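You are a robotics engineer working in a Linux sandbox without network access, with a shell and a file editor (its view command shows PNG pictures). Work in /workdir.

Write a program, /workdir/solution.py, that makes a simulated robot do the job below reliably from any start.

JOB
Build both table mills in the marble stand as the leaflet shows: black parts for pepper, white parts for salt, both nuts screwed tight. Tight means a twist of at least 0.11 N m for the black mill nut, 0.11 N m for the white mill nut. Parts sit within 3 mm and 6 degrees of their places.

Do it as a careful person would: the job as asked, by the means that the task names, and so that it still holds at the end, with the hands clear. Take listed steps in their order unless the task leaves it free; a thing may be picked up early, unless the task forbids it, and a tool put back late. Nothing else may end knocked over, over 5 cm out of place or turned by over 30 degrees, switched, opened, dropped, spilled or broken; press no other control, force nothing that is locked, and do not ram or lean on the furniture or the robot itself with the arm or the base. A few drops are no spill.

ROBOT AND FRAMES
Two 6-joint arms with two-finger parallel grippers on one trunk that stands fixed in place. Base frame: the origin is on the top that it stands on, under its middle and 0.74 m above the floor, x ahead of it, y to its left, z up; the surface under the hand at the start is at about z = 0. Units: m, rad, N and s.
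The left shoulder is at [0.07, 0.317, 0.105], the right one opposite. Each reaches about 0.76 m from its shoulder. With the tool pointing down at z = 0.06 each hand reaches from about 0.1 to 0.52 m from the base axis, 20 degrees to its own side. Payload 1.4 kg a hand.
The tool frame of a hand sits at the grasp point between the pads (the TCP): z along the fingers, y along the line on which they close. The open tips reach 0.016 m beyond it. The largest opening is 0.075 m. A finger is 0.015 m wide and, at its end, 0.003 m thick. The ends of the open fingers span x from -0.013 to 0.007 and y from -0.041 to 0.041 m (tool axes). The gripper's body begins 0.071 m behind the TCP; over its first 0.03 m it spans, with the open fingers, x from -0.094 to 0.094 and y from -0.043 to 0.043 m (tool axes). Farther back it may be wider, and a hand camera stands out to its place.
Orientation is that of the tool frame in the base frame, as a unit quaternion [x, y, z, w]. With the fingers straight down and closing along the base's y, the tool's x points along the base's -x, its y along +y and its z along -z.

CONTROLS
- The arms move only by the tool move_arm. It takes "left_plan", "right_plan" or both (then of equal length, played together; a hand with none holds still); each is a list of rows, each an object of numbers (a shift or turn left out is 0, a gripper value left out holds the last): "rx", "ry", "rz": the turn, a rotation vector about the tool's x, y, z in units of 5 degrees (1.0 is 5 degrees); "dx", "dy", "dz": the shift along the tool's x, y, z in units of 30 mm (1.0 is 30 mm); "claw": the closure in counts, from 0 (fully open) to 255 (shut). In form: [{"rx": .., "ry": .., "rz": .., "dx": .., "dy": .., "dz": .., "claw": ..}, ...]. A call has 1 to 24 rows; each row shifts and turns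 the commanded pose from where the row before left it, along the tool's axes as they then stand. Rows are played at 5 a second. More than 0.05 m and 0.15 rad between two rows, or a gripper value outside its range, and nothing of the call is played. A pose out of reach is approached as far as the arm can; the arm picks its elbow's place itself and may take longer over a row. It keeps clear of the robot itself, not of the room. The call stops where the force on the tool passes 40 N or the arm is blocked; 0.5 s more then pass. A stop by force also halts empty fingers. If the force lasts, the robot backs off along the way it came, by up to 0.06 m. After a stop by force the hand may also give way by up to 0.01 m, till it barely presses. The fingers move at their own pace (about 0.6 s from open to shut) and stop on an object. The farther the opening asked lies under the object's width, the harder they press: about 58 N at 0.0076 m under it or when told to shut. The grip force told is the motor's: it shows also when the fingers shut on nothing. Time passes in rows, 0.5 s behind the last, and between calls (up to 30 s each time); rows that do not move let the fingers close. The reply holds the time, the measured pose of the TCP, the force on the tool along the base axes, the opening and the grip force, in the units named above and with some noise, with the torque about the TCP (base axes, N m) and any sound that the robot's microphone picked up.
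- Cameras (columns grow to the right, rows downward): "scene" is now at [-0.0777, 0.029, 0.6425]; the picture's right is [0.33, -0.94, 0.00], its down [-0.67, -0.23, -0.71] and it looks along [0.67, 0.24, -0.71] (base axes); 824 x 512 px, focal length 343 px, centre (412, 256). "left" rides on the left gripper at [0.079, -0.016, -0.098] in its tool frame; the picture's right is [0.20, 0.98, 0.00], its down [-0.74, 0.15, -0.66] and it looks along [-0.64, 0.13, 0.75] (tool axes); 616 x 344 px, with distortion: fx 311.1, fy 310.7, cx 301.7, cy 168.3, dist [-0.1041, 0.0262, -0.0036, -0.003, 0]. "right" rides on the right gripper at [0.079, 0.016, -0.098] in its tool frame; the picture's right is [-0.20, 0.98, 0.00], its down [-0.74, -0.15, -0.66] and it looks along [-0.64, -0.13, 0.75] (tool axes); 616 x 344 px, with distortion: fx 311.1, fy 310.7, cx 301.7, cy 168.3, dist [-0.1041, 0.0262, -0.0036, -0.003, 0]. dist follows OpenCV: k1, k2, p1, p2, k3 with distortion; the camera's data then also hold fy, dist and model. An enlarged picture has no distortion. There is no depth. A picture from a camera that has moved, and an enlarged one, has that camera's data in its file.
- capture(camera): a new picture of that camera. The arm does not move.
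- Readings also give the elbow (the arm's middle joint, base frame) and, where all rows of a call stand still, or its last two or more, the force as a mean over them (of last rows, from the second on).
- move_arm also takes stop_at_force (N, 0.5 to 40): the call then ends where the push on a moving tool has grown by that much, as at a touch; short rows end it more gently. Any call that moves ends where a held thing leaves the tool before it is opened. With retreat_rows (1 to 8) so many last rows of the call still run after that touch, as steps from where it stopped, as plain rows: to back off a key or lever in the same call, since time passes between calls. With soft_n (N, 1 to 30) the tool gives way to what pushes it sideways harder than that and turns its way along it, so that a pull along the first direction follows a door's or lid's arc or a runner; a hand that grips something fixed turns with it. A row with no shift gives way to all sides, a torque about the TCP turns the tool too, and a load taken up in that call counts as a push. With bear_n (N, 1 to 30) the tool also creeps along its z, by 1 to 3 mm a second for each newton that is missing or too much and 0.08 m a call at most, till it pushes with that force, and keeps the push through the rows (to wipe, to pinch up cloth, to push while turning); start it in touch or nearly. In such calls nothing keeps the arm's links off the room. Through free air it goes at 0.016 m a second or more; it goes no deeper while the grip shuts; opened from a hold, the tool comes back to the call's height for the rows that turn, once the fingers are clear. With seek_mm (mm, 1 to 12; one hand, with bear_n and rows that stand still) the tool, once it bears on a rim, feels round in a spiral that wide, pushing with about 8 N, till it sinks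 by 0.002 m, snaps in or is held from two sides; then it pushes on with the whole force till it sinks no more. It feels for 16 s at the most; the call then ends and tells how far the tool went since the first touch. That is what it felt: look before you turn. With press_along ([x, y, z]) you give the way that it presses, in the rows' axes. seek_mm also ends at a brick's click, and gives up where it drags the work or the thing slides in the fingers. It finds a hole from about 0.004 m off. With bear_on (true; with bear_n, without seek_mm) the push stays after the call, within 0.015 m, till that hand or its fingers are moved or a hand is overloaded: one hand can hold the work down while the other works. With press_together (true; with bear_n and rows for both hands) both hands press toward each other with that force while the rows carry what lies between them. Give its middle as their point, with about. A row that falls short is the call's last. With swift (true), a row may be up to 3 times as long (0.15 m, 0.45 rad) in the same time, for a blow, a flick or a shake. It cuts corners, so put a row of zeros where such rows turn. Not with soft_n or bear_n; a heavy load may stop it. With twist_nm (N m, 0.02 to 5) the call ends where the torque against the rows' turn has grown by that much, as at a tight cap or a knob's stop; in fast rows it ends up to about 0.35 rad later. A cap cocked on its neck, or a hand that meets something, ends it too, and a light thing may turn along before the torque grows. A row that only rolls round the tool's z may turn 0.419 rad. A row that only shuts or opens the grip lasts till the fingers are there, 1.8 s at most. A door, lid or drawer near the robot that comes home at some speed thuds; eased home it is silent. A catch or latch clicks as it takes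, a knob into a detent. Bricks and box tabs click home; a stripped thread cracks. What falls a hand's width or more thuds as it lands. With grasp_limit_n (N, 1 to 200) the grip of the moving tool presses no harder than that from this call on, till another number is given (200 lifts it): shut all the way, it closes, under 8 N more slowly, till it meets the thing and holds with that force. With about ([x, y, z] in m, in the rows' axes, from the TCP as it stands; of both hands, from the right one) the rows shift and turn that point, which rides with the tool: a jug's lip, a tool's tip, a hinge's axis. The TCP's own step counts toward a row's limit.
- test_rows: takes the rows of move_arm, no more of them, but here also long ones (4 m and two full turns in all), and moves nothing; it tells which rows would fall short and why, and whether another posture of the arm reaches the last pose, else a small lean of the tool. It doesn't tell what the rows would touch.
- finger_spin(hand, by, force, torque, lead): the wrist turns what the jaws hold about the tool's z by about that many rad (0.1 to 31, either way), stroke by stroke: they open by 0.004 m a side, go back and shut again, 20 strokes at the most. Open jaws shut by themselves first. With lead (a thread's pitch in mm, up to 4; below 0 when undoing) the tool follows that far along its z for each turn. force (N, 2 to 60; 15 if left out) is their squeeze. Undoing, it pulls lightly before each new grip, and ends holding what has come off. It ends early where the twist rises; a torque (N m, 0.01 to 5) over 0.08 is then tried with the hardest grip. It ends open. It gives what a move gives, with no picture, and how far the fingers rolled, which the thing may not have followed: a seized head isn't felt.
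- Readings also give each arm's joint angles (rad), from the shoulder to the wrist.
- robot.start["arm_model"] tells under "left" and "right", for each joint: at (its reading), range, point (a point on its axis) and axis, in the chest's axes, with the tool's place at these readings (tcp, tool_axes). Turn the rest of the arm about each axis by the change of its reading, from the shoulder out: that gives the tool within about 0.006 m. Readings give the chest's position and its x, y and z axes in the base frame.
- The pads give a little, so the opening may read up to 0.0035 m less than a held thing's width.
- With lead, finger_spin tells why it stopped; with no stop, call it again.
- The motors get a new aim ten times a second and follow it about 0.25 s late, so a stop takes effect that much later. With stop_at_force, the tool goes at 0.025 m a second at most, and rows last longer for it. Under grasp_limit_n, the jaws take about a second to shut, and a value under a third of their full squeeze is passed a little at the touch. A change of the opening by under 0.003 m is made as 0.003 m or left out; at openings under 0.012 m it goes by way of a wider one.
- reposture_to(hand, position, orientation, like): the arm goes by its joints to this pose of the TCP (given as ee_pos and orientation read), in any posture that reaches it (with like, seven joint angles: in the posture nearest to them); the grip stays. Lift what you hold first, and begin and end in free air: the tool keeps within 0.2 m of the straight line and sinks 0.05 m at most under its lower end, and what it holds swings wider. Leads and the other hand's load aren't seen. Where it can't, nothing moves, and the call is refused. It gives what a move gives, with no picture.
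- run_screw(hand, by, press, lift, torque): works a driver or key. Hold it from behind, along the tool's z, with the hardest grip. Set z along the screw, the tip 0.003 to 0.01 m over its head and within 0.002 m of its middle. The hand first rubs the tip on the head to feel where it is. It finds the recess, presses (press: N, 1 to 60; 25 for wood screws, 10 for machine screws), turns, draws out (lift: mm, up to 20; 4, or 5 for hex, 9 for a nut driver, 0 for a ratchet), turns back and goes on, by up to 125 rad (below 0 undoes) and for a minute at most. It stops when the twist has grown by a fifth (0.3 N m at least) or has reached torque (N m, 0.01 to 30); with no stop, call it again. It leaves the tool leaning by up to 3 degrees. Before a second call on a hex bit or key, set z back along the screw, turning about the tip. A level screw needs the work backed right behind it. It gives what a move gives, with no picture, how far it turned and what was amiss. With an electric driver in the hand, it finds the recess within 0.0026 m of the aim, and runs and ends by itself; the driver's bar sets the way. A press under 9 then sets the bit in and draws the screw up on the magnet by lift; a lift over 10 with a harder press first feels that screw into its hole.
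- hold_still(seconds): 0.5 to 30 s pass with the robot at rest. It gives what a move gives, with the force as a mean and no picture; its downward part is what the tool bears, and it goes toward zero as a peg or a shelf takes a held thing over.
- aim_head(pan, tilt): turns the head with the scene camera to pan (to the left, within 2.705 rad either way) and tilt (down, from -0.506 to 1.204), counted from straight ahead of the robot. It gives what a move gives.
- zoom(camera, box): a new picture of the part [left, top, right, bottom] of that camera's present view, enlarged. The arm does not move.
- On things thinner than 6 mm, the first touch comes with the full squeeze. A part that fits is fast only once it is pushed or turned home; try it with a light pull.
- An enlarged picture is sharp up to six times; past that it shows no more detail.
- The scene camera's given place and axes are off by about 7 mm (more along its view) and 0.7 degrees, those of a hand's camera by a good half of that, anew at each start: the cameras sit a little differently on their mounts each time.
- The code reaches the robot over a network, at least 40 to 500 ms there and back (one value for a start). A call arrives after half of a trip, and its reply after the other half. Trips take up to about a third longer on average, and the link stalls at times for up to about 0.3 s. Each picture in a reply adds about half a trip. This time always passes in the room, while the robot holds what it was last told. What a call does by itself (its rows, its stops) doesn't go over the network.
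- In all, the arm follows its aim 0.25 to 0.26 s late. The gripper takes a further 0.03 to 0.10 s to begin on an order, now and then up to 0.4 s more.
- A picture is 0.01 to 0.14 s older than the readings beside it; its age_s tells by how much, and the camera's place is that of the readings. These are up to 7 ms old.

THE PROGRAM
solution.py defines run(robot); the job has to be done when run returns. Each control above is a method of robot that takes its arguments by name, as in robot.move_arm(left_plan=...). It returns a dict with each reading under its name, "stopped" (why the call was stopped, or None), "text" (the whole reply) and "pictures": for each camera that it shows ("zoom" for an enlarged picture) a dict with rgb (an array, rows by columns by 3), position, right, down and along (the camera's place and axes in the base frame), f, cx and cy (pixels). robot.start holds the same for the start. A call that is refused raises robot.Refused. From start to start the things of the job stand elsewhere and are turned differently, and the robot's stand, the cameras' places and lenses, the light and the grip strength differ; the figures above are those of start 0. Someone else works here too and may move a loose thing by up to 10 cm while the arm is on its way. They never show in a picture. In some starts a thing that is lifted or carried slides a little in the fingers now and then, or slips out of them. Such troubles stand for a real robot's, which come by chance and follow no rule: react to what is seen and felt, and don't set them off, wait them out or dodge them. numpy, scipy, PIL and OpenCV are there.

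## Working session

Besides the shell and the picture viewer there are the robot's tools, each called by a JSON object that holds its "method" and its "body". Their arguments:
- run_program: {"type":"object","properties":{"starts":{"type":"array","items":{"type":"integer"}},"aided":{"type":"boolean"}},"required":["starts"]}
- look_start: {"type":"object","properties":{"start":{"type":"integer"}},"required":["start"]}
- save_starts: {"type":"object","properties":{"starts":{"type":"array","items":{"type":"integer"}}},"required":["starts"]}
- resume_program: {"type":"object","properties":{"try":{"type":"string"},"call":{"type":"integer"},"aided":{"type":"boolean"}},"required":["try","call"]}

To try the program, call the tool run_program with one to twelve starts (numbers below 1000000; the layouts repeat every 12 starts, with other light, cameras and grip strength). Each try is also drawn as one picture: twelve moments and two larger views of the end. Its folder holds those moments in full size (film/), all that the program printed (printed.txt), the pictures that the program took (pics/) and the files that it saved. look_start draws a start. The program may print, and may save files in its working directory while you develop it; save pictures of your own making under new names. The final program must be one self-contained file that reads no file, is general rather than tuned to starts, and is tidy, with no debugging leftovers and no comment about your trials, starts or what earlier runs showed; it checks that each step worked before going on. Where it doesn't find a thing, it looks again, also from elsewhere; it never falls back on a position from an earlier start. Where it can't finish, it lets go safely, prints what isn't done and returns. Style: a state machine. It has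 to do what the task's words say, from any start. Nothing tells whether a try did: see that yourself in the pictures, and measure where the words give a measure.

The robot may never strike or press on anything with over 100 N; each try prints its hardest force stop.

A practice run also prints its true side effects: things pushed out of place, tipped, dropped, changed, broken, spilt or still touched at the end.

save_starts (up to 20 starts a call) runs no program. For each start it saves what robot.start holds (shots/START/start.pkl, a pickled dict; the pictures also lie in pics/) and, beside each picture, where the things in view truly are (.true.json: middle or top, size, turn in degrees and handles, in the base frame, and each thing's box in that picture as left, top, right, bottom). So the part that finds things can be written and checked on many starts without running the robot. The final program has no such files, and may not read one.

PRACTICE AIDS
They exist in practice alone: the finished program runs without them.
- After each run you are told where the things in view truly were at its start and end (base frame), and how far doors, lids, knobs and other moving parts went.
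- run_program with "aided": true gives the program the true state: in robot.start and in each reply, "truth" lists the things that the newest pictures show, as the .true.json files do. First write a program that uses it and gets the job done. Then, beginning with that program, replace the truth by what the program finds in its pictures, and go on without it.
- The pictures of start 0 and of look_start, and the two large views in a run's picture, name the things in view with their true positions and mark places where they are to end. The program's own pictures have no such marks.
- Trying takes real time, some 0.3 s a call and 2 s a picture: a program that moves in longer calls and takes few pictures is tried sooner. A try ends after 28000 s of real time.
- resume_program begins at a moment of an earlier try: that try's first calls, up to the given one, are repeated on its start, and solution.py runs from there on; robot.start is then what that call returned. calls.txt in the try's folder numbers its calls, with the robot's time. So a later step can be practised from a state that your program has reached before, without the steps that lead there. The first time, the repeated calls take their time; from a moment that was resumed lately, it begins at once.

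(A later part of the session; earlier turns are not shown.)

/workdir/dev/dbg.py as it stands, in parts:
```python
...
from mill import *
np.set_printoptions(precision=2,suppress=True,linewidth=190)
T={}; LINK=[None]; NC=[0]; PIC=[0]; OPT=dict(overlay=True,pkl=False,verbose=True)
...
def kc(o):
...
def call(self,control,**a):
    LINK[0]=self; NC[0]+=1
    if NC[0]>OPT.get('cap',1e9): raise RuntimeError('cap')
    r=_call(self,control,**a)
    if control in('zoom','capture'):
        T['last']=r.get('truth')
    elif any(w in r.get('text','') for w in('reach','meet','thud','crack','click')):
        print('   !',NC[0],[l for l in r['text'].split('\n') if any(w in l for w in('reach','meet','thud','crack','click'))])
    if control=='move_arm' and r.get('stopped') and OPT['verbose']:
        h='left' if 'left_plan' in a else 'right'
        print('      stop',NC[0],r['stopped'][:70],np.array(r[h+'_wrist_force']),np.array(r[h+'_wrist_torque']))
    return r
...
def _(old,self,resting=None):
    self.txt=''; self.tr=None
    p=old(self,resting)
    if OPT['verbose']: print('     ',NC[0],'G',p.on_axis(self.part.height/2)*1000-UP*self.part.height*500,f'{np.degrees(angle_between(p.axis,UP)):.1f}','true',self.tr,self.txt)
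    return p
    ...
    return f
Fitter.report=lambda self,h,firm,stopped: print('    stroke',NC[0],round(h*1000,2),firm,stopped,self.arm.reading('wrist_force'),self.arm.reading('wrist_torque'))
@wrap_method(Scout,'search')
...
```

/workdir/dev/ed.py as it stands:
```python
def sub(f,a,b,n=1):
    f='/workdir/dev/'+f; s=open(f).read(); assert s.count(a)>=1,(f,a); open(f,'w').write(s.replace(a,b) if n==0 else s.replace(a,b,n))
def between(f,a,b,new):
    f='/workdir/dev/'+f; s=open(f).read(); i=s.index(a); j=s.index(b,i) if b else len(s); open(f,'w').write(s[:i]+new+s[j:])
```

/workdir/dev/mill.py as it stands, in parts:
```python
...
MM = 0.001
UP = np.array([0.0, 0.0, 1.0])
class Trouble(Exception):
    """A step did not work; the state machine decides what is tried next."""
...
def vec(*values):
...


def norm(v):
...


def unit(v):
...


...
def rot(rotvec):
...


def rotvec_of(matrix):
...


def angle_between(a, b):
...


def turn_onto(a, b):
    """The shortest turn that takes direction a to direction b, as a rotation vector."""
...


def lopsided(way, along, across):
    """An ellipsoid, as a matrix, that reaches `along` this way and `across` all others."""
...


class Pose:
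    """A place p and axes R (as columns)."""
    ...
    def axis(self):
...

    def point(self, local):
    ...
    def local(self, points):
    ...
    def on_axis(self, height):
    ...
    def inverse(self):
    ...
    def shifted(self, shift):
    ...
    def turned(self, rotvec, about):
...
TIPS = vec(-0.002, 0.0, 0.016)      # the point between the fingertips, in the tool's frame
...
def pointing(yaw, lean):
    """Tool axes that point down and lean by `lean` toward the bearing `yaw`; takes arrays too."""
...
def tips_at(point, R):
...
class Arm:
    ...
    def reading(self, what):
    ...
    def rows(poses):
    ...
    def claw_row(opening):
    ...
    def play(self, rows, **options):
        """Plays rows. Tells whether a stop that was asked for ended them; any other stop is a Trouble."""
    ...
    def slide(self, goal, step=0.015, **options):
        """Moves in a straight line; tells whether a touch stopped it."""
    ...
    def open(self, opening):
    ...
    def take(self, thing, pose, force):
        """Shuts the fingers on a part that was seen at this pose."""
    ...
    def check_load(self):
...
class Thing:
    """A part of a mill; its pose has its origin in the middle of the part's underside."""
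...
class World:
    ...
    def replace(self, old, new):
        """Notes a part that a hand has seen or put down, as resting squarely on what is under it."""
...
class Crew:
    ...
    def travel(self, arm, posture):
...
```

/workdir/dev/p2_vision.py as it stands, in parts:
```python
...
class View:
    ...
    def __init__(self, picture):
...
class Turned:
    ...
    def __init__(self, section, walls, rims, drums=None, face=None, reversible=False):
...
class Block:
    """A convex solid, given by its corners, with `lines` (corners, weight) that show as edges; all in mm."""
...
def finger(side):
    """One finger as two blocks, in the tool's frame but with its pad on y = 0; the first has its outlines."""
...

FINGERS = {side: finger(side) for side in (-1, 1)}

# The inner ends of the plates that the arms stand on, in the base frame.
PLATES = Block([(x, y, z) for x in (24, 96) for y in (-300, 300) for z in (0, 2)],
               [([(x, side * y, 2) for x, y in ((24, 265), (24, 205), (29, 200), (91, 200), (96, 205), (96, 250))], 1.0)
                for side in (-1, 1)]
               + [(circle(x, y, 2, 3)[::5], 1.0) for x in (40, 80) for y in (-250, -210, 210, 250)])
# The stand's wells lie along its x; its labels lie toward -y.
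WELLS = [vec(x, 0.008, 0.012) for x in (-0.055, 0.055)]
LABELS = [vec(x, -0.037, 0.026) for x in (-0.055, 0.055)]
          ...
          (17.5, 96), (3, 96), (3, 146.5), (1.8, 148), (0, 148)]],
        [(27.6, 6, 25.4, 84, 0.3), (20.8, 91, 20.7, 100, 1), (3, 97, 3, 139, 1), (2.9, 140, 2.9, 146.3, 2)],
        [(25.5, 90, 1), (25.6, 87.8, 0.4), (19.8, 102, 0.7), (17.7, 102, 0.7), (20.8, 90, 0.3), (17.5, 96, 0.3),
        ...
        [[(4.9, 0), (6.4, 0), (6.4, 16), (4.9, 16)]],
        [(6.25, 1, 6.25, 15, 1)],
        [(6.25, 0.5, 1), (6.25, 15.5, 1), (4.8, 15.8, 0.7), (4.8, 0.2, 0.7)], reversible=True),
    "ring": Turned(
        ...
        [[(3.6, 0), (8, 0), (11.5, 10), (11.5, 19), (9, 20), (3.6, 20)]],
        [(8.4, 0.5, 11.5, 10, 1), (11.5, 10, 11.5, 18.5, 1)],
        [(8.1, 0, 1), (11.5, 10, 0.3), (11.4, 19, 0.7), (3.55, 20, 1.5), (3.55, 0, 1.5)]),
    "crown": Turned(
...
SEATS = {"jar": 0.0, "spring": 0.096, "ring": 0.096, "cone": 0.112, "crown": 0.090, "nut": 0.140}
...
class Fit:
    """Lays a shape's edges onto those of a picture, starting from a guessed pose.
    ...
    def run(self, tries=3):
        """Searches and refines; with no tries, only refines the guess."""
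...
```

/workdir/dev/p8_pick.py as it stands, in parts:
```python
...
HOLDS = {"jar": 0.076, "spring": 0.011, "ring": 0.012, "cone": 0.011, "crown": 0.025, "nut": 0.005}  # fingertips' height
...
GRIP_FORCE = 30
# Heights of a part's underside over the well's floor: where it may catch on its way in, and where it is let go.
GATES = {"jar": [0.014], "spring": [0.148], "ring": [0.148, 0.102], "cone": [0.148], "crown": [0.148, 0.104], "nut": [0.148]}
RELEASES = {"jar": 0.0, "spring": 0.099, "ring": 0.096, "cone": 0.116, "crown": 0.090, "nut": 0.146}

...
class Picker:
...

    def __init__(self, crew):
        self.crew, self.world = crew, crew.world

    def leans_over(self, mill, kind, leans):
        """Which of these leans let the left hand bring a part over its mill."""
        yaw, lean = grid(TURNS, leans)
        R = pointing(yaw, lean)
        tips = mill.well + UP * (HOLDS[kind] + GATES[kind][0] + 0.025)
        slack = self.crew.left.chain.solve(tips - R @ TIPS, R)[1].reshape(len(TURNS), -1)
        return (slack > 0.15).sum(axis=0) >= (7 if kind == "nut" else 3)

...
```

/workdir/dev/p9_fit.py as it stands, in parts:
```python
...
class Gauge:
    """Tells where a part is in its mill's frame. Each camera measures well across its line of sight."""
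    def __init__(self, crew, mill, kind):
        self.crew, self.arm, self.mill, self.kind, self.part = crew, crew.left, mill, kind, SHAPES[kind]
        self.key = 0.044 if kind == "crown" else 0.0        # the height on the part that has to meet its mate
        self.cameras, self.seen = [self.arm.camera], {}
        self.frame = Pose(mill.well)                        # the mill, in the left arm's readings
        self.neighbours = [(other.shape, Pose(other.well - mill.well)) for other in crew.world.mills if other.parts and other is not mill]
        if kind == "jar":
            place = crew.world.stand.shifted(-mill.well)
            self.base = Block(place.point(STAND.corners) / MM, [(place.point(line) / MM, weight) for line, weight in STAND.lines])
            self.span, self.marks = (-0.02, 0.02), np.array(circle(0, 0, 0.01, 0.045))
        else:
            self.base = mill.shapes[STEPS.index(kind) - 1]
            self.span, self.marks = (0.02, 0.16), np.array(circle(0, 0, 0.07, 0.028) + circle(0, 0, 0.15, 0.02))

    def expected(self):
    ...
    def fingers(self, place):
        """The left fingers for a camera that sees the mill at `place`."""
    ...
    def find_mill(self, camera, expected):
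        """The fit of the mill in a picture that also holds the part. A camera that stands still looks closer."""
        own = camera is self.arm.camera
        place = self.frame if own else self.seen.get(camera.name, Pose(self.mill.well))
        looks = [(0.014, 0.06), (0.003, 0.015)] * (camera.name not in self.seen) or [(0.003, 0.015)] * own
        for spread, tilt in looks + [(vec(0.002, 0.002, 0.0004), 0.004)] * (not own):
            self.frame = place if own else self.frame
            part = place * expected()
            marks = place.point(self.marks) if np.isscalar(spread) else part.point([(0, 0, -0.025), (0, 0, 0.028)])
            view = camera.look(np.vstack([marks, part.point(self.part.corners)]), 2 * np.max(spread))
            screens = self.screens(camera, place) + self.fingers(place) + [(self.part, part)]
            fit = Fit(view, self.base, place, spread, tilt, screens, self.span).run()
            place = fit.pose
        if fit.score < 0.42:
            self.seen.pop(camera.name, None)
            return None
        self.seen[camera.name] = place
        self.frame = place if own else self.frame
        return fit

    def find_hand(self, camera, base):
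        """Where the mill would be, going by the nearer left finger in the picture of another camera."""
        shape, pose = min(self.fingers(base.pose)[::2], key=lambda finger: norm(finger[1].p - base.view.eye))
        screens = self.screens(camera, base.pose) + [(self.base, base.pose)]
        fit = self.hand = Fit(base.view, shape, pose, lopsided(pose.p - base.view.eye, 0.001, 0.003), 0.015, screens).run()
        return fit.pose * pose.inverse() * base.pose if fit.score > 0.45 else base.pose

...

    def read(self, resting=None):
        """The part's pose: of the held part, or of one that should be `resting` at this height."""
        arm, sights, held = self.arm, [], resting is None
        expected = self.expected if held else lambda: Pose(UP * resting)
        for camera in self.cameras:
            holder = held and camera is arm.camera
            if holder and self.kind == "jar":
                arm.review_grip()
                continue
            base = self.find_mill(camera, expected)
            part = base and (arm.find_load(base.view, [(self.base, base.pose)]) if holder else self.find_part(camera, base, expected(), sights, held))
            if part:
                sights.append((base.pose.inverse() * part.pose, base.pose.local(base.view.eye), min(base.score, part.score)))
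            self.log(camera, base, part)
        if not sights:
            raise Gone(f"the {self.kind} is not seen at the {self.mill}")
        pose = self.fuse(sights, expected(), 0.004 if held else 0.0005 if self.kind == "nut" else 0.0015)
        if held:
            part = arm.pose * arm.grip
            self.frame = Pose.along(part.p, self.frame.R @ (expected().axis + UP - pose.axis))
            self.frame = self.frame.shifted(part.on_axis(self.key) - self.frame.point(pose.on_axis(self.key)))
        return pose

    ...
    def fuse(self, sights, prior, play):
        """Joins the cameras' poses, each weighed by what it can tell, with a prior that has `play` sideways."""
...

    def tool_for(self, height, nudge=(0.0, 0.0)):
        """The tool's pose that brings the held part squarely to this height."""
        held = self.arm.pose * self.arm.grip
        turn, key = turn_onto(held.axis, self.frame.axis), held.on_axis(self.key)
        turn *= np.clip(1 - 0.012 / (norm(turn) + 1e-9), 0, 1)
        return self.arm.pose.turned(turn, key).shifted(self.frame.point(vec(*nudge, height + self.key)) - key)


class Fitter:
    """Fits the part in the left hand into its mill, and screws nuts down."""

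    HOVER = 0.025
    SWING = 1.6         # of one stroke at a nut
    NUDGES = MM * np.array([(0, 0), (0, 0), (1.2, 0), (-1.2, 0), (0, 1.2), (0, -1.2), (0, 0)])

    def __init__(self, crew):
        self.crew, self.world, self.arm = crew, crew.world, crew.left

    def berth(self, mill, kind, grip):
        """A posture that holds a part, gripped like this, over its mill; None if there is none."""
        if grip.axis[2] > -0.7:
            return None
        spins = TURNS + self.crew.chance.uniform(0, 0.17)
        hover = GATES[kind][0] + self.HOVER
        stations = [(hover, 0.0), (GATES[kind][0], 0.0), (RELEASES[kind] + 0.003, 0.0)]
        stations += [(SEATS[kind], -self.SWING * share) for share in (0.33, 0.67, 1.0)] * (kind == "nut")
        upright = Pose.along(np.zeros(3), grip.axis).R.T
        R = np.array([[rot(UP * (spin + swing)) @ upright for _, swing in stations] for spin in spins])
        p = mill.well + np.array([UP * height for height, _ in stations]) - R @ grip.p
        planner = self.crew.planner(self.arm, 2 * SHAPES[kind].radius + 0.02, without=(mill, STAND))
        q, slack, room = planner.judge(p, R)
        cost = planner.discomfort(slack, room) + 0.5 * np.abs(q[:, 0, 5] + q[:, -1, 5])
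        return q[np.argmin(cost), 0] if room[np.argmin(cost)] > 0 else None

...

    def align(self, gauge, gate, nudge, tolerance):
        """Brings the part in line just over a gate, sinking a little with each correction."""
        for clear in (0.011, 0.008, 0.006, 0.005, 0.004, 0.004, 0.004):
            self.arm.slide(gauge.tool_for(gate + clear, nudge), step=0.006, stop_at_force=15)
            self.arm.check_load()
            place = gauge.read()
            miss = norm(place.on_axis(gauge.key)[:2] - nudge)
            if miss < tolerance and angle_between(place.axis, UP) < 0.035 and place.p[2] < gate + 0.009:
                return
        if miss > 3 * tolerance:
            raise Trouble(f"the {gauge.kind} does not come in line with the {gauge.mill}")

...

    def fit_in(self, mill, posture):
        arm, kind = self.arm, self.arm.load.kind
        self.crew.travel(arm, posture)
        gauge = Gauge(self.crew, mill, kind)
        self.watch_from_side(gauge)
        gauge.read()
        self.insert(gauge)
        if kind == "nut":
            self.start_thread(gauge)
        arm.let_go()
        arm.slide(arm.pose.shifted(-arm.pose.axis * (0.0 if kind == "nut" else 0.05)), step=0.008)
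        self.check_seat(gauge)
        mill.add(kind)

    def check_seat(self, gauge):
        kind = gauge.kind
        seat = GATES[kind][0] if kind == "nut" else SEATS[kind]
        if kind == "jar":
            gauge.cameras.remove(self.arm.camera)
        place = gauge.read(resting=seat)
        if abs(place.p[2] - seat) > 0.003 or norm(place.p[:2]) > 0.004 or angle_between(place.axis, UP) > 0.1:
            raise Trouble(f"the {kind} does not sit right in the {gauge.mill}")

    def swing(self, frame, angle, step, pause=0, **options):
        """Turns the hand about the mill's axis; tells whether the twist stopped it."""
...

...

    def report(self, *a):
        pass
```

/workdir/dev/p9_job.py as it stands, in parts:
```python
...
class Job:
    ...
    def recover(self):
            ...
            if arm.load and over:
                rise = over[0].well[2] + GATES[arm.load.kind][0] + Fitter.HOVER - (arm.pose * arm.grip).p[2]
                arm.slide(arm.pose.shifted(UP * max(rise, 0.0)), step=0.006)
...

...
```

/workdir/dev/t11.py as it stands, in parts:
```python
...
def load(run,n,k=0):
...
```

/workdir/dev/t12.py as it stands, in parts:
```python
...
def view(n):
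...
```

View /tmp/a.png

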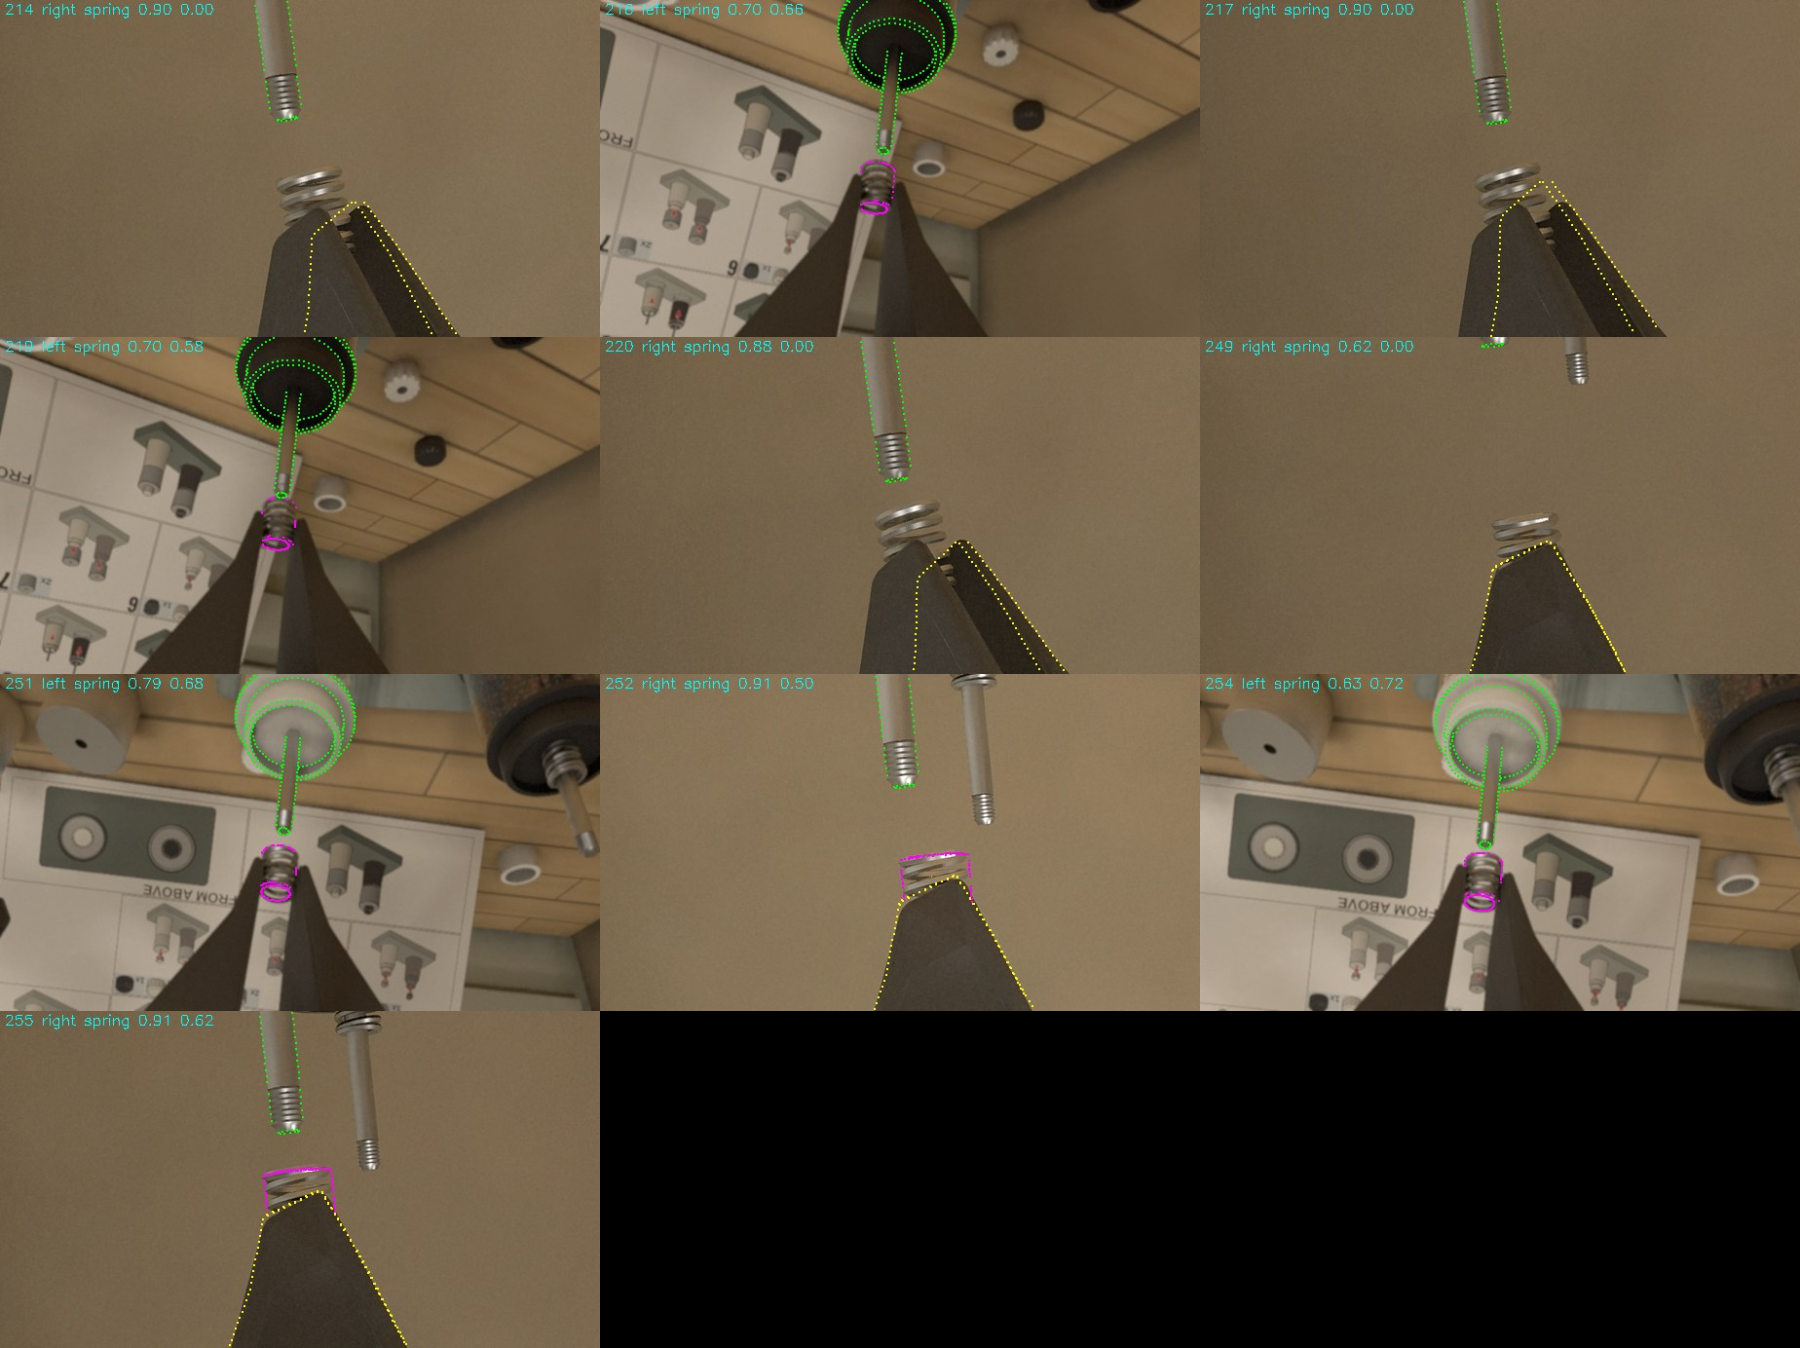

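```bash
cd /workdir/dev; cat > e1.py <<'E'
from ed import *
sub('p2_vision.py','''FINGERS = {side: finger(side) for side in (-1, 1)}
''','''FINGERS = {side: finger(side) for side in (-1, 1)}


def finger_pair(near, opening):
    """The outlines of both fingers' ends, in the tool's frame, as they look from the side `near`."""
    lines = [(line / MM + (0, side * opening / MM / 2, 0), weight) for side in (near, -near) for line, weight in FINGERS[side][0].lines]
    return Block(np.vstack([line for line, _ in lines[:2]]), lines[:3])

''')
sub('p2_vision.py','''        [(6.25, 1, 6.25, 15, 1)],
        [(6.25, 0.5, 1), (6.25, 15.5, 1), (4.8, 15.8, 0.7), (4.8, 0.2, 0.7)], reversible=True),''','''        [(6.2, 1, 6.2, 15, 1)],
        [(6.15, 0.5, 1), (6.15, 15.5, 1), (4.72, 15.8, 0.7), (4.72, 0.2, 0.7)], reversible=True),''')
sub('p2_vision.py','''        [(8.4, 0.5, 11.5, 10, 1), (11.5, 10, 11.5, 18.5, 1)],
        [(8.1, 0, 1), (11.5, 10, 0.3), (11.4, 19, 0.7), (3.55, 20, 1.5), (3.55, 0, 1.5)]),''','''        [(8.5, 0.5, 11.6, 10, 1), (11.6, 10, 11.6, 18.5, 1)],
        [(8.2, 0, 1), (11.6, 10, 0.3), (11.55, 19, 0.7), (3.6, 20, 1.5), (3.6, 0, 1.5)]),''')
sub('p2_vision.py','(3, 97, 3, 139, 1), (2.9, 140, 2.9, 146.3, 2)]','(3, 97, 3, 139, 1), (2.75, 140, 2.75, 146.3, 2)]')
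between('p8_pick.py','# Heights of a part','RELEASES','''# Heights of a part's underside over the well's floor: where it may catch on its way in, each with how
# truly it has to be in line there; and where it is let go.
GATES = {"jar": [(0.014, 0.8 * MM)], "spring": [(0.148, 1.0 * MM)], "ring": [(0.148, 3 * MM), (0.102, 0.7 * MM)],
         "cone": [(0.148, 0.7 * MM), (0.140, 0.5 * MM)], "crown": [(0.148, 3 * MM), (0.104, 0.6 * MM)], "nut": [(0.149, 0.6 * MM)]}
HOVERS = {kind: gates[0][0] + 0.025 for kind, gates in GATES.items()}
''')
sub('p8_pick.py','(HOLDS[kind] + GATES[kind][0] + 0.025)','(HOLDS[kind] + HOVERS[kind])')
sub('p9_job.py','GATES[arm.load.kind][0] + Fitter.HOVER','HOVERS[arm.load.kind]')
sub('p9_fit.py','''        self.cameras, self.seen = [self.arm.camera], {}
''','''        self.cameras, self.seen, self.place = [self.arm.camera], {}, None
''')
sub('p9_fit.py','''            marks = place.point(self.marks) if np.isscalar(spread) else part.point([(0, 0, -0.025), (0, 0, 0.028)])
''','''            close = [part.on_axis(-0.025), part.on_axis(0.028), place.on_axis(GATES[self.kind][0][0] - 0.02)]
            marks = place.point(self.marks) if np.isscalar(spread) else close
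''')
between('p9_fit.py','    def find_hand(','    def read(','''    def find_hand(self, camera, base, spread):
        """Where the mill would be, going by the left fingers in the picture of another camera."""
        tool = base.pose * self.frame.inverse() * self.arm.pose
        shape = finger_pair(1 if tool.local(base.view.eye)[1] > 0 else -1, self.arm.opening)
        screens = self.screens(camera, base.pose) + [(self.base, base.pose), (self.part, base.pose * self.expected())]
        fit = self.hand = Fit(base.view, shape, tool, spread, 0.015, screens).run()
        return fit.pose * tool.inverse() * base.pose if fit.score > 0.5 else base.pose

    def find_part(self, camera, base, guess, sights, held):
        """Fits the part in the mill's picture; near the line on which another camera saw it, if one did."""
        spread, tilt = (0.008, 0.1) if self.kind == "jar" else (0.003, 0.04)
        for pose, eye, _ in sights[:1]:
            guess, spread, tilt = pose, lopsided(base.pose.R @ (pose.p - eye), 0.003, 0.001), 0.03
        hand = self.find_hand(camera, base, spread) if held and self.kind != "jar" else base.pose
        screens = self.screens(camera, base.pose) + self.fingers(hand) + [(self.base, base.pose)]
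        fit = Fit(base.view, self.part, hand * guess, spread, tilt, screens).run()
        return fit if fit.score > 0.42 else None

''')
sub('p9_fit.py','''        pose = self.fuse(sights''','''        pose = self.place = self.fuse(sights''')
sub('p9_fit.py','''shifted(self.frame.point(vec(*nudge, height + self.key)) - key)''','''shifted(nudge + UP * (height + self.key) - self.frame.local(key))''')
sub('p9_fit.py','def tool_for(self, height, nudge=(0.0, 0.0)):','def tool_for(self, height, nudge):')
between('p9_fit.py','    HOVER = 0.025','    def __init__(self, crew):\n        self.crew, self.world, self.arm','''    SWING = 1.6         # of one stroke at a nut
    NUT_HOLD, NUT_OPENING = 0.007, 0.04

''')
sub('p9_fit.py','''        hover = GATES[kind][0] + self.HOVER
        stations = [(hover, 0.0), (GATES[kind][0], 0.0), (RELEASES[kind] + 0.003, 0.0)]''','''        stations = [(HOVERS[kind], 0.0), (GATES[kind][0][0], 0.0), (RELEASES[kind] + 0.003, 0.0)]''')
between('p9_fit.py','    def align(','    def fit_in(','''    def nudges(self, kind):
        """Where to aim, try after try: on the axis, then beside it, mostly along the left camera's line of sight."""
        along = unit(self.arm.pose.R @ self.arm.camera.sight * vec(1, 1, 0))
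        steps = [(0, 0), (0, 0), (-1, 0), (1, 0), (0, 0.8), (0, -0.8), (-1.8, 0), (1.8, 0)]
        return [(a * along + b * np.cross(UP, along)) * {"spring": 2.2, "cone": 0.6}.get(kind, 1.0) * MM for a, b in steps]

    def move_part(self, gauge, height, nudge, step):
        """Moves the part toward this height, until it touches; tells how high it is then."""
        self.arm.slide(gauge.tool_for(height, nudge), step=step, stop_at_force=12)
        self.arm.check_load()
        return gauge.read().p[2]

    def align(self, gauge, gate, nudge, tolerance):
        """Brings the part in line just over a gate, sinking a little with each correction."""
        for clear in (0.011, 0.008, 0.006, 0.005, 0.004, 0.004, 0.004, None):
            place = gauge.place
            miss, over = norm((place.on_axis(gauge.key) - nudge)[:2]), place.p[2] - gate
            if miss < (tolerance if clear else 3 * tolerance) and angle_between(place.axis, UP) < (0.035 if clear else 0.07) and over < 0.009:
                return
            if clear:
                self.move_part(gauge, gate + np.clip(over, 0.003, clear), nudge, 0.006)
        raise Trouble(f"the {gauge.kind} does not come in line with the {gauge.mill}")

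    def back_off(self, gauge):
        self.arm.slide(self.arm.pose.shifted(UP * 0.007), step=0.004)
        gauge.read()

    def insert(self, gauge):
        """Tries the part at each of its gates with a short push, then takes it down to where it is let go."""
        kind = gauge.kind
        for gate, tolerance in GATES[kind]:
            for nudge in self.nudges(kind):
                self.align(gauge, gate, nudge, tolerance)
                if tolerance > 2 * MM or self.move_part(gauge, gate - 0.0055, nudge, 0.003) < gate - 0.002:
                    break
                self.back_off(gauge)
            else:
                raise Trouble(f"the {kind} keeps catching on the {gauge.mill}")
        for nudge in self.nudges(kind)[1:6]:
            if gauge.place.p[2] < RELEASES[kind] + 0.001 or self.move_part(gauge, RELEASES[kind] - 0.001, nudge, 0.003) < RELEASES[kind] + 0.003:
                return
            self.back_off(gauge)
        raise Trouble(f"the {kind} does not go down into the {gauge.mill}")

''')
sub('p9_fit.py','seat = GATES[kind][0] if kind == "nut" else SEATS[kind]','seat = RELEASES[kind] if kind == "nut" else SEATS[kind]')
between('p9_fit.py','    def swing(','    def report(','''    def arc(self, frame, angle, step):
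        """The poses that turn the hand about the mill's axis."""
        return [self.arm.pose.turned(frame.axis * turn, frame.p) for turn in np.linspace(0, angle, int(abs(angle) / step) + 2)]

    def pressed_stroke(self, frame, press, twist):
        """Presses the held nut along the mill's axis and turns it; tells whether the twist stopped that."""
        arm = self.arm
        down = [float(v) for v in -frame.axis @ arm.pose.R]
        stopped = arm.play(arm.rows([arm.pose] * 5 + self.arc(frame, -self.SWING, 0.085)), bear_n=press, press_along=down, twist_nm=twist)
        if not stopped:
            arm.slide(arm.pose.shifted(UP * press * 0.4 * MM))
        return stopped

    def start_thread(self, gauge):
        """Turns the nut onto its thread, and tries it with a light pull."""
        self.pressed_stroke(gauge.frame, 5, 0.3)
        self.arm.check_load()
        self.arm.slide(self.arm.pose.shifted(UP * 0.004), step=0.002, stop_at_force=10)
        if gauge.read().p[2] > RELEASES["nut"] + 0.0015:
            raise Trouble(f"the nut did not take the thread of the {gauge.mill}")
        self.arm.slide(self.arm.pose.shifted(-UP * 0.003), step=0.002, stop_at_force=8)

    def reach_round_nut(self, mill):
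        """Brings the open hand over the mill's nut, turned so that it can make a whole stroke."""
        for lean in (0.35, 0.45, 0.55, 0.65):
            posture = self.berth(mill, "nut", tips_at(UP * self.NUT_HOLD, pointing(0.0, lean)).inverse())
            if posture is not None:
                self.arm.open(self.NUT_OPENING)
                return self.crew.travel(self.arm, posture)
        raise Trouble(f"the left hand cannot turn the nut of the {mill}")

    def aim_at_nut(self, gauge, height, axes):
        """Sets the open fingers round the nut; tells how high the nut is."""
        for _ in range(5):
            height = gauge.read(resting=height).p[2]
            goal = tips_at(gauge.frame.on_axis(height + self.NUT_HOLD), axes)
            miss = norm(goal.p - self.arm.pose.p)
            if miss > 0.0015:
                self.arm.slide(goal, step=0.005, stop_at_force=12 if miss > 0.004 else None)
            if miss < 0.004 and norm(goal.p - self.arm.pose.p) < 0.002:
                return height
        raise Trouble(f"the fingers do not get round the nut of the {gauge.mill}")

    def screw(self, mill):
        """Runs the nut down with light strokes; then presses, so that the jar holds, and turns till the twist rises."""
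        self.reach_round_nut(mill)
        arm, gauge = self.arm, Gauge(self.crew, mill, "nut")
        heights = [gauge.read(resting=RELEASES["nut"] - 0.003).p[2]]
        axes = rot(turn_onto(UP, gauge.frame.axis)) @ arm.pose.R
        heights.append(self.aim_at_nut(gauge, heights[-1], axes))
        while heights[-1] > SEATS["nut"] + 0.0011:
            if len(heights) > 8 and heights[-1] > heights[-8] - 0.0005:
                raise Trouble(f"the nut of the {mill} does not run down")
            arc = self.arc(gauge.frame, -self.SWING, 0.146)
            arm.play([arm.claw_row(0.0), *arm.rows(arc), arm.claw_row(self.NUT_OPENING), *arm.rows(arc[::-1])], grasp_limit_n=GRIP_FORCE)
            self.report(heights[-1], False, False)
            heights.append(self.aim_at_nut(gauge, heights[-1], axes))
        stops, nut = 0, Thing("nut", mill.colour, Pose(mill.well))
        for press in np.linspace(13, 20, 14):
            arm.take(nut, gauge.frame * Pose(UP * heights[-1]), GRIP_FORCE + 10)
            stops = stops + 1 if self.pressed_stroke(gauge.frame, press, 0.33) else 0
            self.report(heights[-1], press, stops)
            arm.open(self.NUT_OPENING)
            arm.load = None
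            if stops == 2:
                arm.slide(arm.pose.shifted(0.04 * UP - 0.02 * arm.pose.axis), step=0.01)
                mill.tight = True
                return
            back = rotvec_of(axes @ arm.pose.R.T) @ gauge.frame.axis
            lift = UP * max(0.0, heights[-1] + self.NUT_HOLD + 0.002 - gauge.frame.local(arm.pose.point(TIPS))[2])
            arm.play(arm.rows([arm.pose] + [pose.shifted(lift) for pose in self.arc(gauge.frame, back, 0.146)]))
            heights.append(self.aim_at_nut(gauge, heights[-1], axes))
        raise Trouble(f"the nut of the {mill} does not get tight")

''')
sub('dbg.py','''    self.txt=''; self.tr=None
    p=old(self,resting)''','''    self.txt=''; self.tr=None; e=self.expected() if resting is None else None
    p=old(self,resting)
    if e: self.txt+=f' e{e.on_axis(self.part.height/2)*1000-UP*self.part.height*500}\'''')
sub('dbg.py',"np.set_printoptions(precision=2,","np.set_printoptions(precision=1,")
sub('dbg.py',"""self.arm.reading('wrist_torque'))""","""self.arm.reading('wrist_torque').tolist(),relyaw())""")
sub('dbg.py',"Fitter.report=","""def relyaw():
    L=T.get('last') or []; N=[o for o in L if kc(o) and kc(o)[0]=='nut' and o['centre'][2]>.1]
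    return [(o['name'][0],(o['yaw']-j['yaw'])%360,j['yaw']) for o in N for j in L if kc(j)==('jar',kc(o)[1])]
Fitter.report=""")
sub('dbg.py',"""r['stopped'][:70],np.array(r[h+'_wrist_force']),np.array(r[h+'_wrist_torque']))""","""r['stopped'][11:].replace('(left hand)','')[:34],np.array(r[h+'_wrist_force']))""")
E
python e1.py && sh build.sh && python -c "import mill, dbg" && sed -i 's/cap=900/cap=1150/' ../solution.py
```

```text
(no output)
```

{"method": "run_program", "body": {"starts": [1,3], "aided": true}}

```text
start 1: the program crashed; ended at 790 s after 1150 calls; force stops 0; side effects: none; picture: runs/017_start1/film.png
truly, at the start (base frame, m): marble mill stand middle [0.312, 0.384, 0.013], turned -88.0 degrees; peppercorn jar middle [0.242, 0.067, 0.074], turned -109.0 degrees; mill spring middle [0.375, 0.201, 0.008], turned 155.0 degrees; black grinding ring middle [0.216, 0.576, 0.012], turned -27.0 degrees; black grinding cone middle [0.235, 0.187, 0.01], turned -142.0 degrees; steel mill crown middle [0.332, 0.037, 0.025], turned -16.0 degrees; rock salt jar middle [0.148, 0.178, 0.074], turned 73.0 degrees; mill spring middle [0.14, 0.485, 0.008], turned 35.0 degrees; white grinding ring middle [0.413, 0.468, 0.012], turned 43.0 degrees; white grinding cone middle [0.294, 0.238, 0.01], turned 167.0 degrees; steel mill crown middle [0.333, 0.143, 0.025], turned 11.0 degrees; black mill nut middle [0.325, 0.584, 0.009], turned -145.0 degrees; white mill nut middle [0.447, 0.168, 0.009], turned 34.0 degrees; red crossbar middle [0.35, -0.25, 0.021], turned 0.0 degrees; black thumb nut middle [0.415, -0.38, 0.009], turned -180.0 degrees; bar rest middle [0.35, -0.205, 0.007], turned 0.0 degrees
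truly, at the end (base frame, m): marble mill stand middle [0.312, 0.384, 0.013], turned -88.0 degrees; peppercorn jar middle [0.322, 0.329, 0.086], turned -81.0 degrees; mill spring middle [0.199, -0.011, 0.008], turned -130.0 degrees; black grinding cone middle [0.235, 0.187, 0.01], turned -142.0 degrees; steel mill crown middle [0.332, 0.037, 0.025], turned -16.0 degrees; rock salt jar middle [0.319, 0.441, 0.086], turned 147.0 degrees; mill spring middle [0.158, 0.495, 0.008], turned 46.0 degrees; white grinding ring middle [0.413, 0.468, 0.012], turned 43.0 degrees; white grinding cone middle [0.294, 0.238, 0.01], turned 167.0 degrees; steel mill crown middle [0.333, 0.143, 0.025], turned 11.0 degrees; white mill nut middle [0.447, 0.168, 0.009], turned 34.0 degrees; mill parts board middle [0.195, 0.385, 0.01], turned -90.0 degrees
.7 384.5] -88.0 lack [] clutter 10 crs0.84 crs0.84 cow0.88 cob0.83 nuw0.95 nub0.83 rib0.93 riw0.95 sps0.78 sps0.78
[1138 t766 cpu192] PICK left steel spring [200.  -11.3   8. ]  lean 0.35
    recog 1141 spring+0.0:0.76/0.65 spring+0.0:0.73/0.62 spring-0.0:0.70/0.60 spring+1.0:0.68/0.56 pale 0.88 off [-1.4 11.4 10.1]
[1143 t782 cpu193] PICK left steel spring [156.9 496.    8. ]  lean 0.35
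    recog 1146 spring+1.0:0.80/0.69 spring+1.0:0.77/0.66 pale 1.0 off [ -3.2 -14.9  19. ]
      look 1148 0.81 [ 1.6  2.  63.1]
      look 1150 0.86 [ 3.6 -0.2 41.9]
[1151 t790 cpu193] END
Traceback (most recent call last):
  File "solution.py", line 5, in run
    try: mill.run(robot)
         ~~~~~~~~^^^^^^^
  File "/workdir/dev/mill.py", line 2123, in run
    Job(robot).run()
    ~~~~~~~~~~~~~~^^
  File "/workdir/dev/mill.py", line 2013, in run
    state = state()
  File "/workdir/dev/dbg.py", line 39, in new
    def new(self,*a,**k): return f(old,self,*a,**k)
                                 ~^^^^^^^^^^^^^^^^^
  File "/workdir/dev/dbg.py", line 46, in _
    r=old(self)
  File "/workdir/dev/mill.py", line 2061, in pick
    return self.deliver if self.picker.pick(self.arm, self.thing, self.grasp) else self.choose
                           ~~~~~~~~~~~~~~~~^^^^^^^^^^^^^^^^^^^^^^^^^^^^^^^^^^
  File "/workdir/dev/mill.py", line 1634, in pick
    self.close_in(arm, thing, seen.pose, grip)
    ~~~~~~~~~~~~~^^^^^^^^^^^^^^^^^^^^^^^^^^^^^
  File "/workdir/dev/mill.py", line 1645, in close_in
    touched = arm.slide(goal.shifted(-goal.axis * back), step=0.008 if back else 0.004, stop_at_force=None if back > 0.02 else 12)
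  File "/workdir/dev/mill.py", line 803, in slide
    return self.play(self.rows(self.line(self.pose, goal, step, 0.1)), **options)
           ~~~~~~~~~^^^^^^^^^^^^^^^^^^^^^^^^^^^^^^^^^^^^^^^^^^^^^^^^^^^^^^^^^^^^^
  File "/workdir/dev/mill.py", line 789, in play
    stopped = self.link.call("move_arm", **{f"{self.name}_plan": rows[first:first + 24]}, **options)["stopped"]
              ~~~~~~~~~~~~~~^^^^^^^^^^^^^^^^^^^^^^^^^^^^^^^^^^^^^^^^^^^^^^^^^^^^^^^^^^^^^^^^^^^^^^^^
  File "/workdir/dev/dbg.py", line 14, in call
    if NC[0]>OPT.get('cap',1e9): raise RuntimeError('cap')
                                 ^^^^^^^^^^^^^^^^^^^^^^^^^
RuntimeError: cap

start 3: the program ran to its end; ended at 570 s after 576 calls; force stops 0; side effects: none; picture: runs/017_start3/film.png
truly, at the start (base frame, m): marble mill stand middle [0.368, 0.299, 0.013], turned -89.0 degrees; peppercorn jar middle [0.404, 0.023, 0.074], turned 116.0 degrees; mill spring middle [0.451, 0.374, 0.008], turned -151.0 degrees; black grinding ring middle [0.417, 0.106, 0.012], turned -120.0 degrees; black grinding cone middle [0.407, 0.441, 0.01], turned -131.0 degrees; steel mill crown middle [0.558, -0.094, 0.025], turned -149.0 degrees; rock salt jar middle [0.208, 0.096, 0.074], turned -10.0 degrees; mill spring middle [0.292, 0.373, 0.008], turned 109.0 degrees; white grinding ring middle [0.142, 0.427, 0.012], turned -114.0 degrees; steel mill crown middle [0.315, 0.092, 0.025], turned 99.0 degrees; white mill nut middle [0.397, -0.076, 0.009], turned 50.0 degrees; red crossbar middle [0.4, -0.3, 0.021], turned 0.0 degrees; bar rest middle [0.4, -0.255, 0.007], turned 0.0 degrees; funnel bridge middle [0.4, -0.215, 0.018], turned 0.0 degrees; black thumb nut middle [0.465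, -0.43, 0.009], turned -180.0 degrees; red press base middle [0.35, -0.465, 0.097], turned -90.0 degrees
truly, at the end (base frame, m): marble mill stand middle [0.368, 0.299, 0.013], turned -89.0 degrees; peppercorn jar middle [0.375, 0.353, 0.086], turned 165.0 degrees; mill spring middle [0.451, 0.374, 0.008], turned -151.0 degrees; black grinding ring middle [0.417, 0.106, 0.012], turned -120.0 degrees; black grinding cone middle [0.407, 0.441, 0.01], turned -131.0 degrees; steel mill crown middle [0.558, -0.094, 0.025], turned -149.0 degrees; rock salt jar middle [0.376, 0.243, 0.086], turned 26.0 degrees; mill spring middle [0.292, 0.373, 0.008], turned 109.0 degrees; white grinding ring middle [0.142, 0.427, 0.012], turned -114.0 degrees; white grinding cone middle [0.224, 0.411, 0.019], turned 164.0 degrees; steel mill crown middle [0.315, 0.092, 0.025], turned 99.0 degrees; black mill nut middle [0.345, 0.577, 0.009], turned -175.0 degrees; white mill nut middle [0.397, -0.076, 0.009], turned 50.0 degrees
3 sps0.73 riw0.92 sps0.84
[474 t448 cpu78] PICK left steel spring [293.  374.8   8. ]  lean 0.55
    recog 477 spring+1.0:0.70/0.59 spring+1.0:0.68/0.57 spring+0.0:0.59/0.47 spring-0.0:0.52/0.39 pale 1.54 off [  5.1 -31.1  26.6]
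[479 t467 cpu79] PICK left steel spring [298.1 343.7   8. ]  lean 0.6
    recog 482 spring+1.0:0.69/0.58 spring+1.0:0.68/0.56 spring+0.0:0.49/0.37 spring+0.0:0.39/0.23 pale 1.76 off [ 3.2 -4.2 22.8]
      look 484 0.68 [ 5.3 -0.1 62.4]
      look 486 0.63 [ 5.7 -2.3 38.1]
      look 488 0.62 [ 5.8  0.  25.8]
      look 490 0.62 [ 5.2 -0.6 24.2]
      look 492 0.61 [ 5.3 -0.  25.2]
pick: the left hand has no hold of the steel spring
[493 t483 cpu80] RECOVER
[495 t486 cpu80] SURVEY
    stand [369.2 299.9] -89.0 lack [] clutter 10 crs0.84 crs0.82 nuw0.91 nub0.82 cob0.90 rib0.95 cow0.92 sps0.80 riw0.92 sps0.84
[516 t490 cpu85] PICK left steel spring [293.3 374.8   8. ]  lean 0.55
    recog 519 spring+1.0:0.70/0.59 spring+1.0:0.69/0.57 spring+0.0:0.56/0.45 spring-0.0:0.40/0.26 pale 1.61 off [  4.4 -32.3  26.4]
[521 t509 cpu85] PICK left steel spring [297.7 342.5   8. ]  lean 0.55
    recog 524 spring+1.0:0.65/0.53 spring+1.0:0.65/0.53 spring-0.0:0.54/0.40 spring+0.0:0.49/0.35 pale 1.35 off [ 11.  -10.1  20.6]
      look 526 0.61 [ 4.1 -5.8 58.1]
      look 528 0.63 [ 6.6 -1.9 39. ]
      look 530 0.64 [ 5.1 -0.3 26.5]
      look 532 0.62 [ 3.3 -0.  25.8]
pick: the left hand has no hold of the steel spring
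[533 t522 cpu86] RECOVER
[535 t526 cpu86] SURVEY
    stand [369.2 299.9] -89.0 lack [] clutter 10 crs0.84 crs0.82 nuw0.90 nub0.82 cob0.90 rib0.95 cow0.93 sps0.80 riw0.92 sps0.84
[557 t530 cpu91] PICK left steel spring [293.9 375.1   8. ]  lean 0.55
    recog 560 spring+1.0:0.71/0.59 spring+1.0:0.69/0.57 spring+0.0:0.59/0.47 spring-0.0:0.49/0.37 pale 1.61 off [  3.3 -33.5  27. ]
[562 t549 cpu92] PICK left steel spring [297.2 341.5   8. ]  lean 0.65
    recog 565 spring+1.0:0.72/0.61 spring+1.0:0.69/0.57 spring+0.0:0.41/0.27 spring+0.0:0.38/0.23 pale 1.72 off [ 2.7  0.1 22.5]
      look 567 0.71 [ 5.1 -0.7 61. ]
      look 569 0.68 [ 4.3 -0.2 39.7]
      look 571 0.71 [ 7.  -0.8 26.6]
      look 573 0.70 [ 5.1  0.1 24.8]
pick: the left hand has no hold of the steel spring
[574 t563 cpu92] GIVE_UP
the left hand has no hold of the steel spring
the left hand has no hold of the steel spring
not done: the pepper mill lacks its spring, ring, cone, crown, nut
not done: the salt mill lacks its spring, ring, cone, crown, nut
[576 t570 cpu92] END
```

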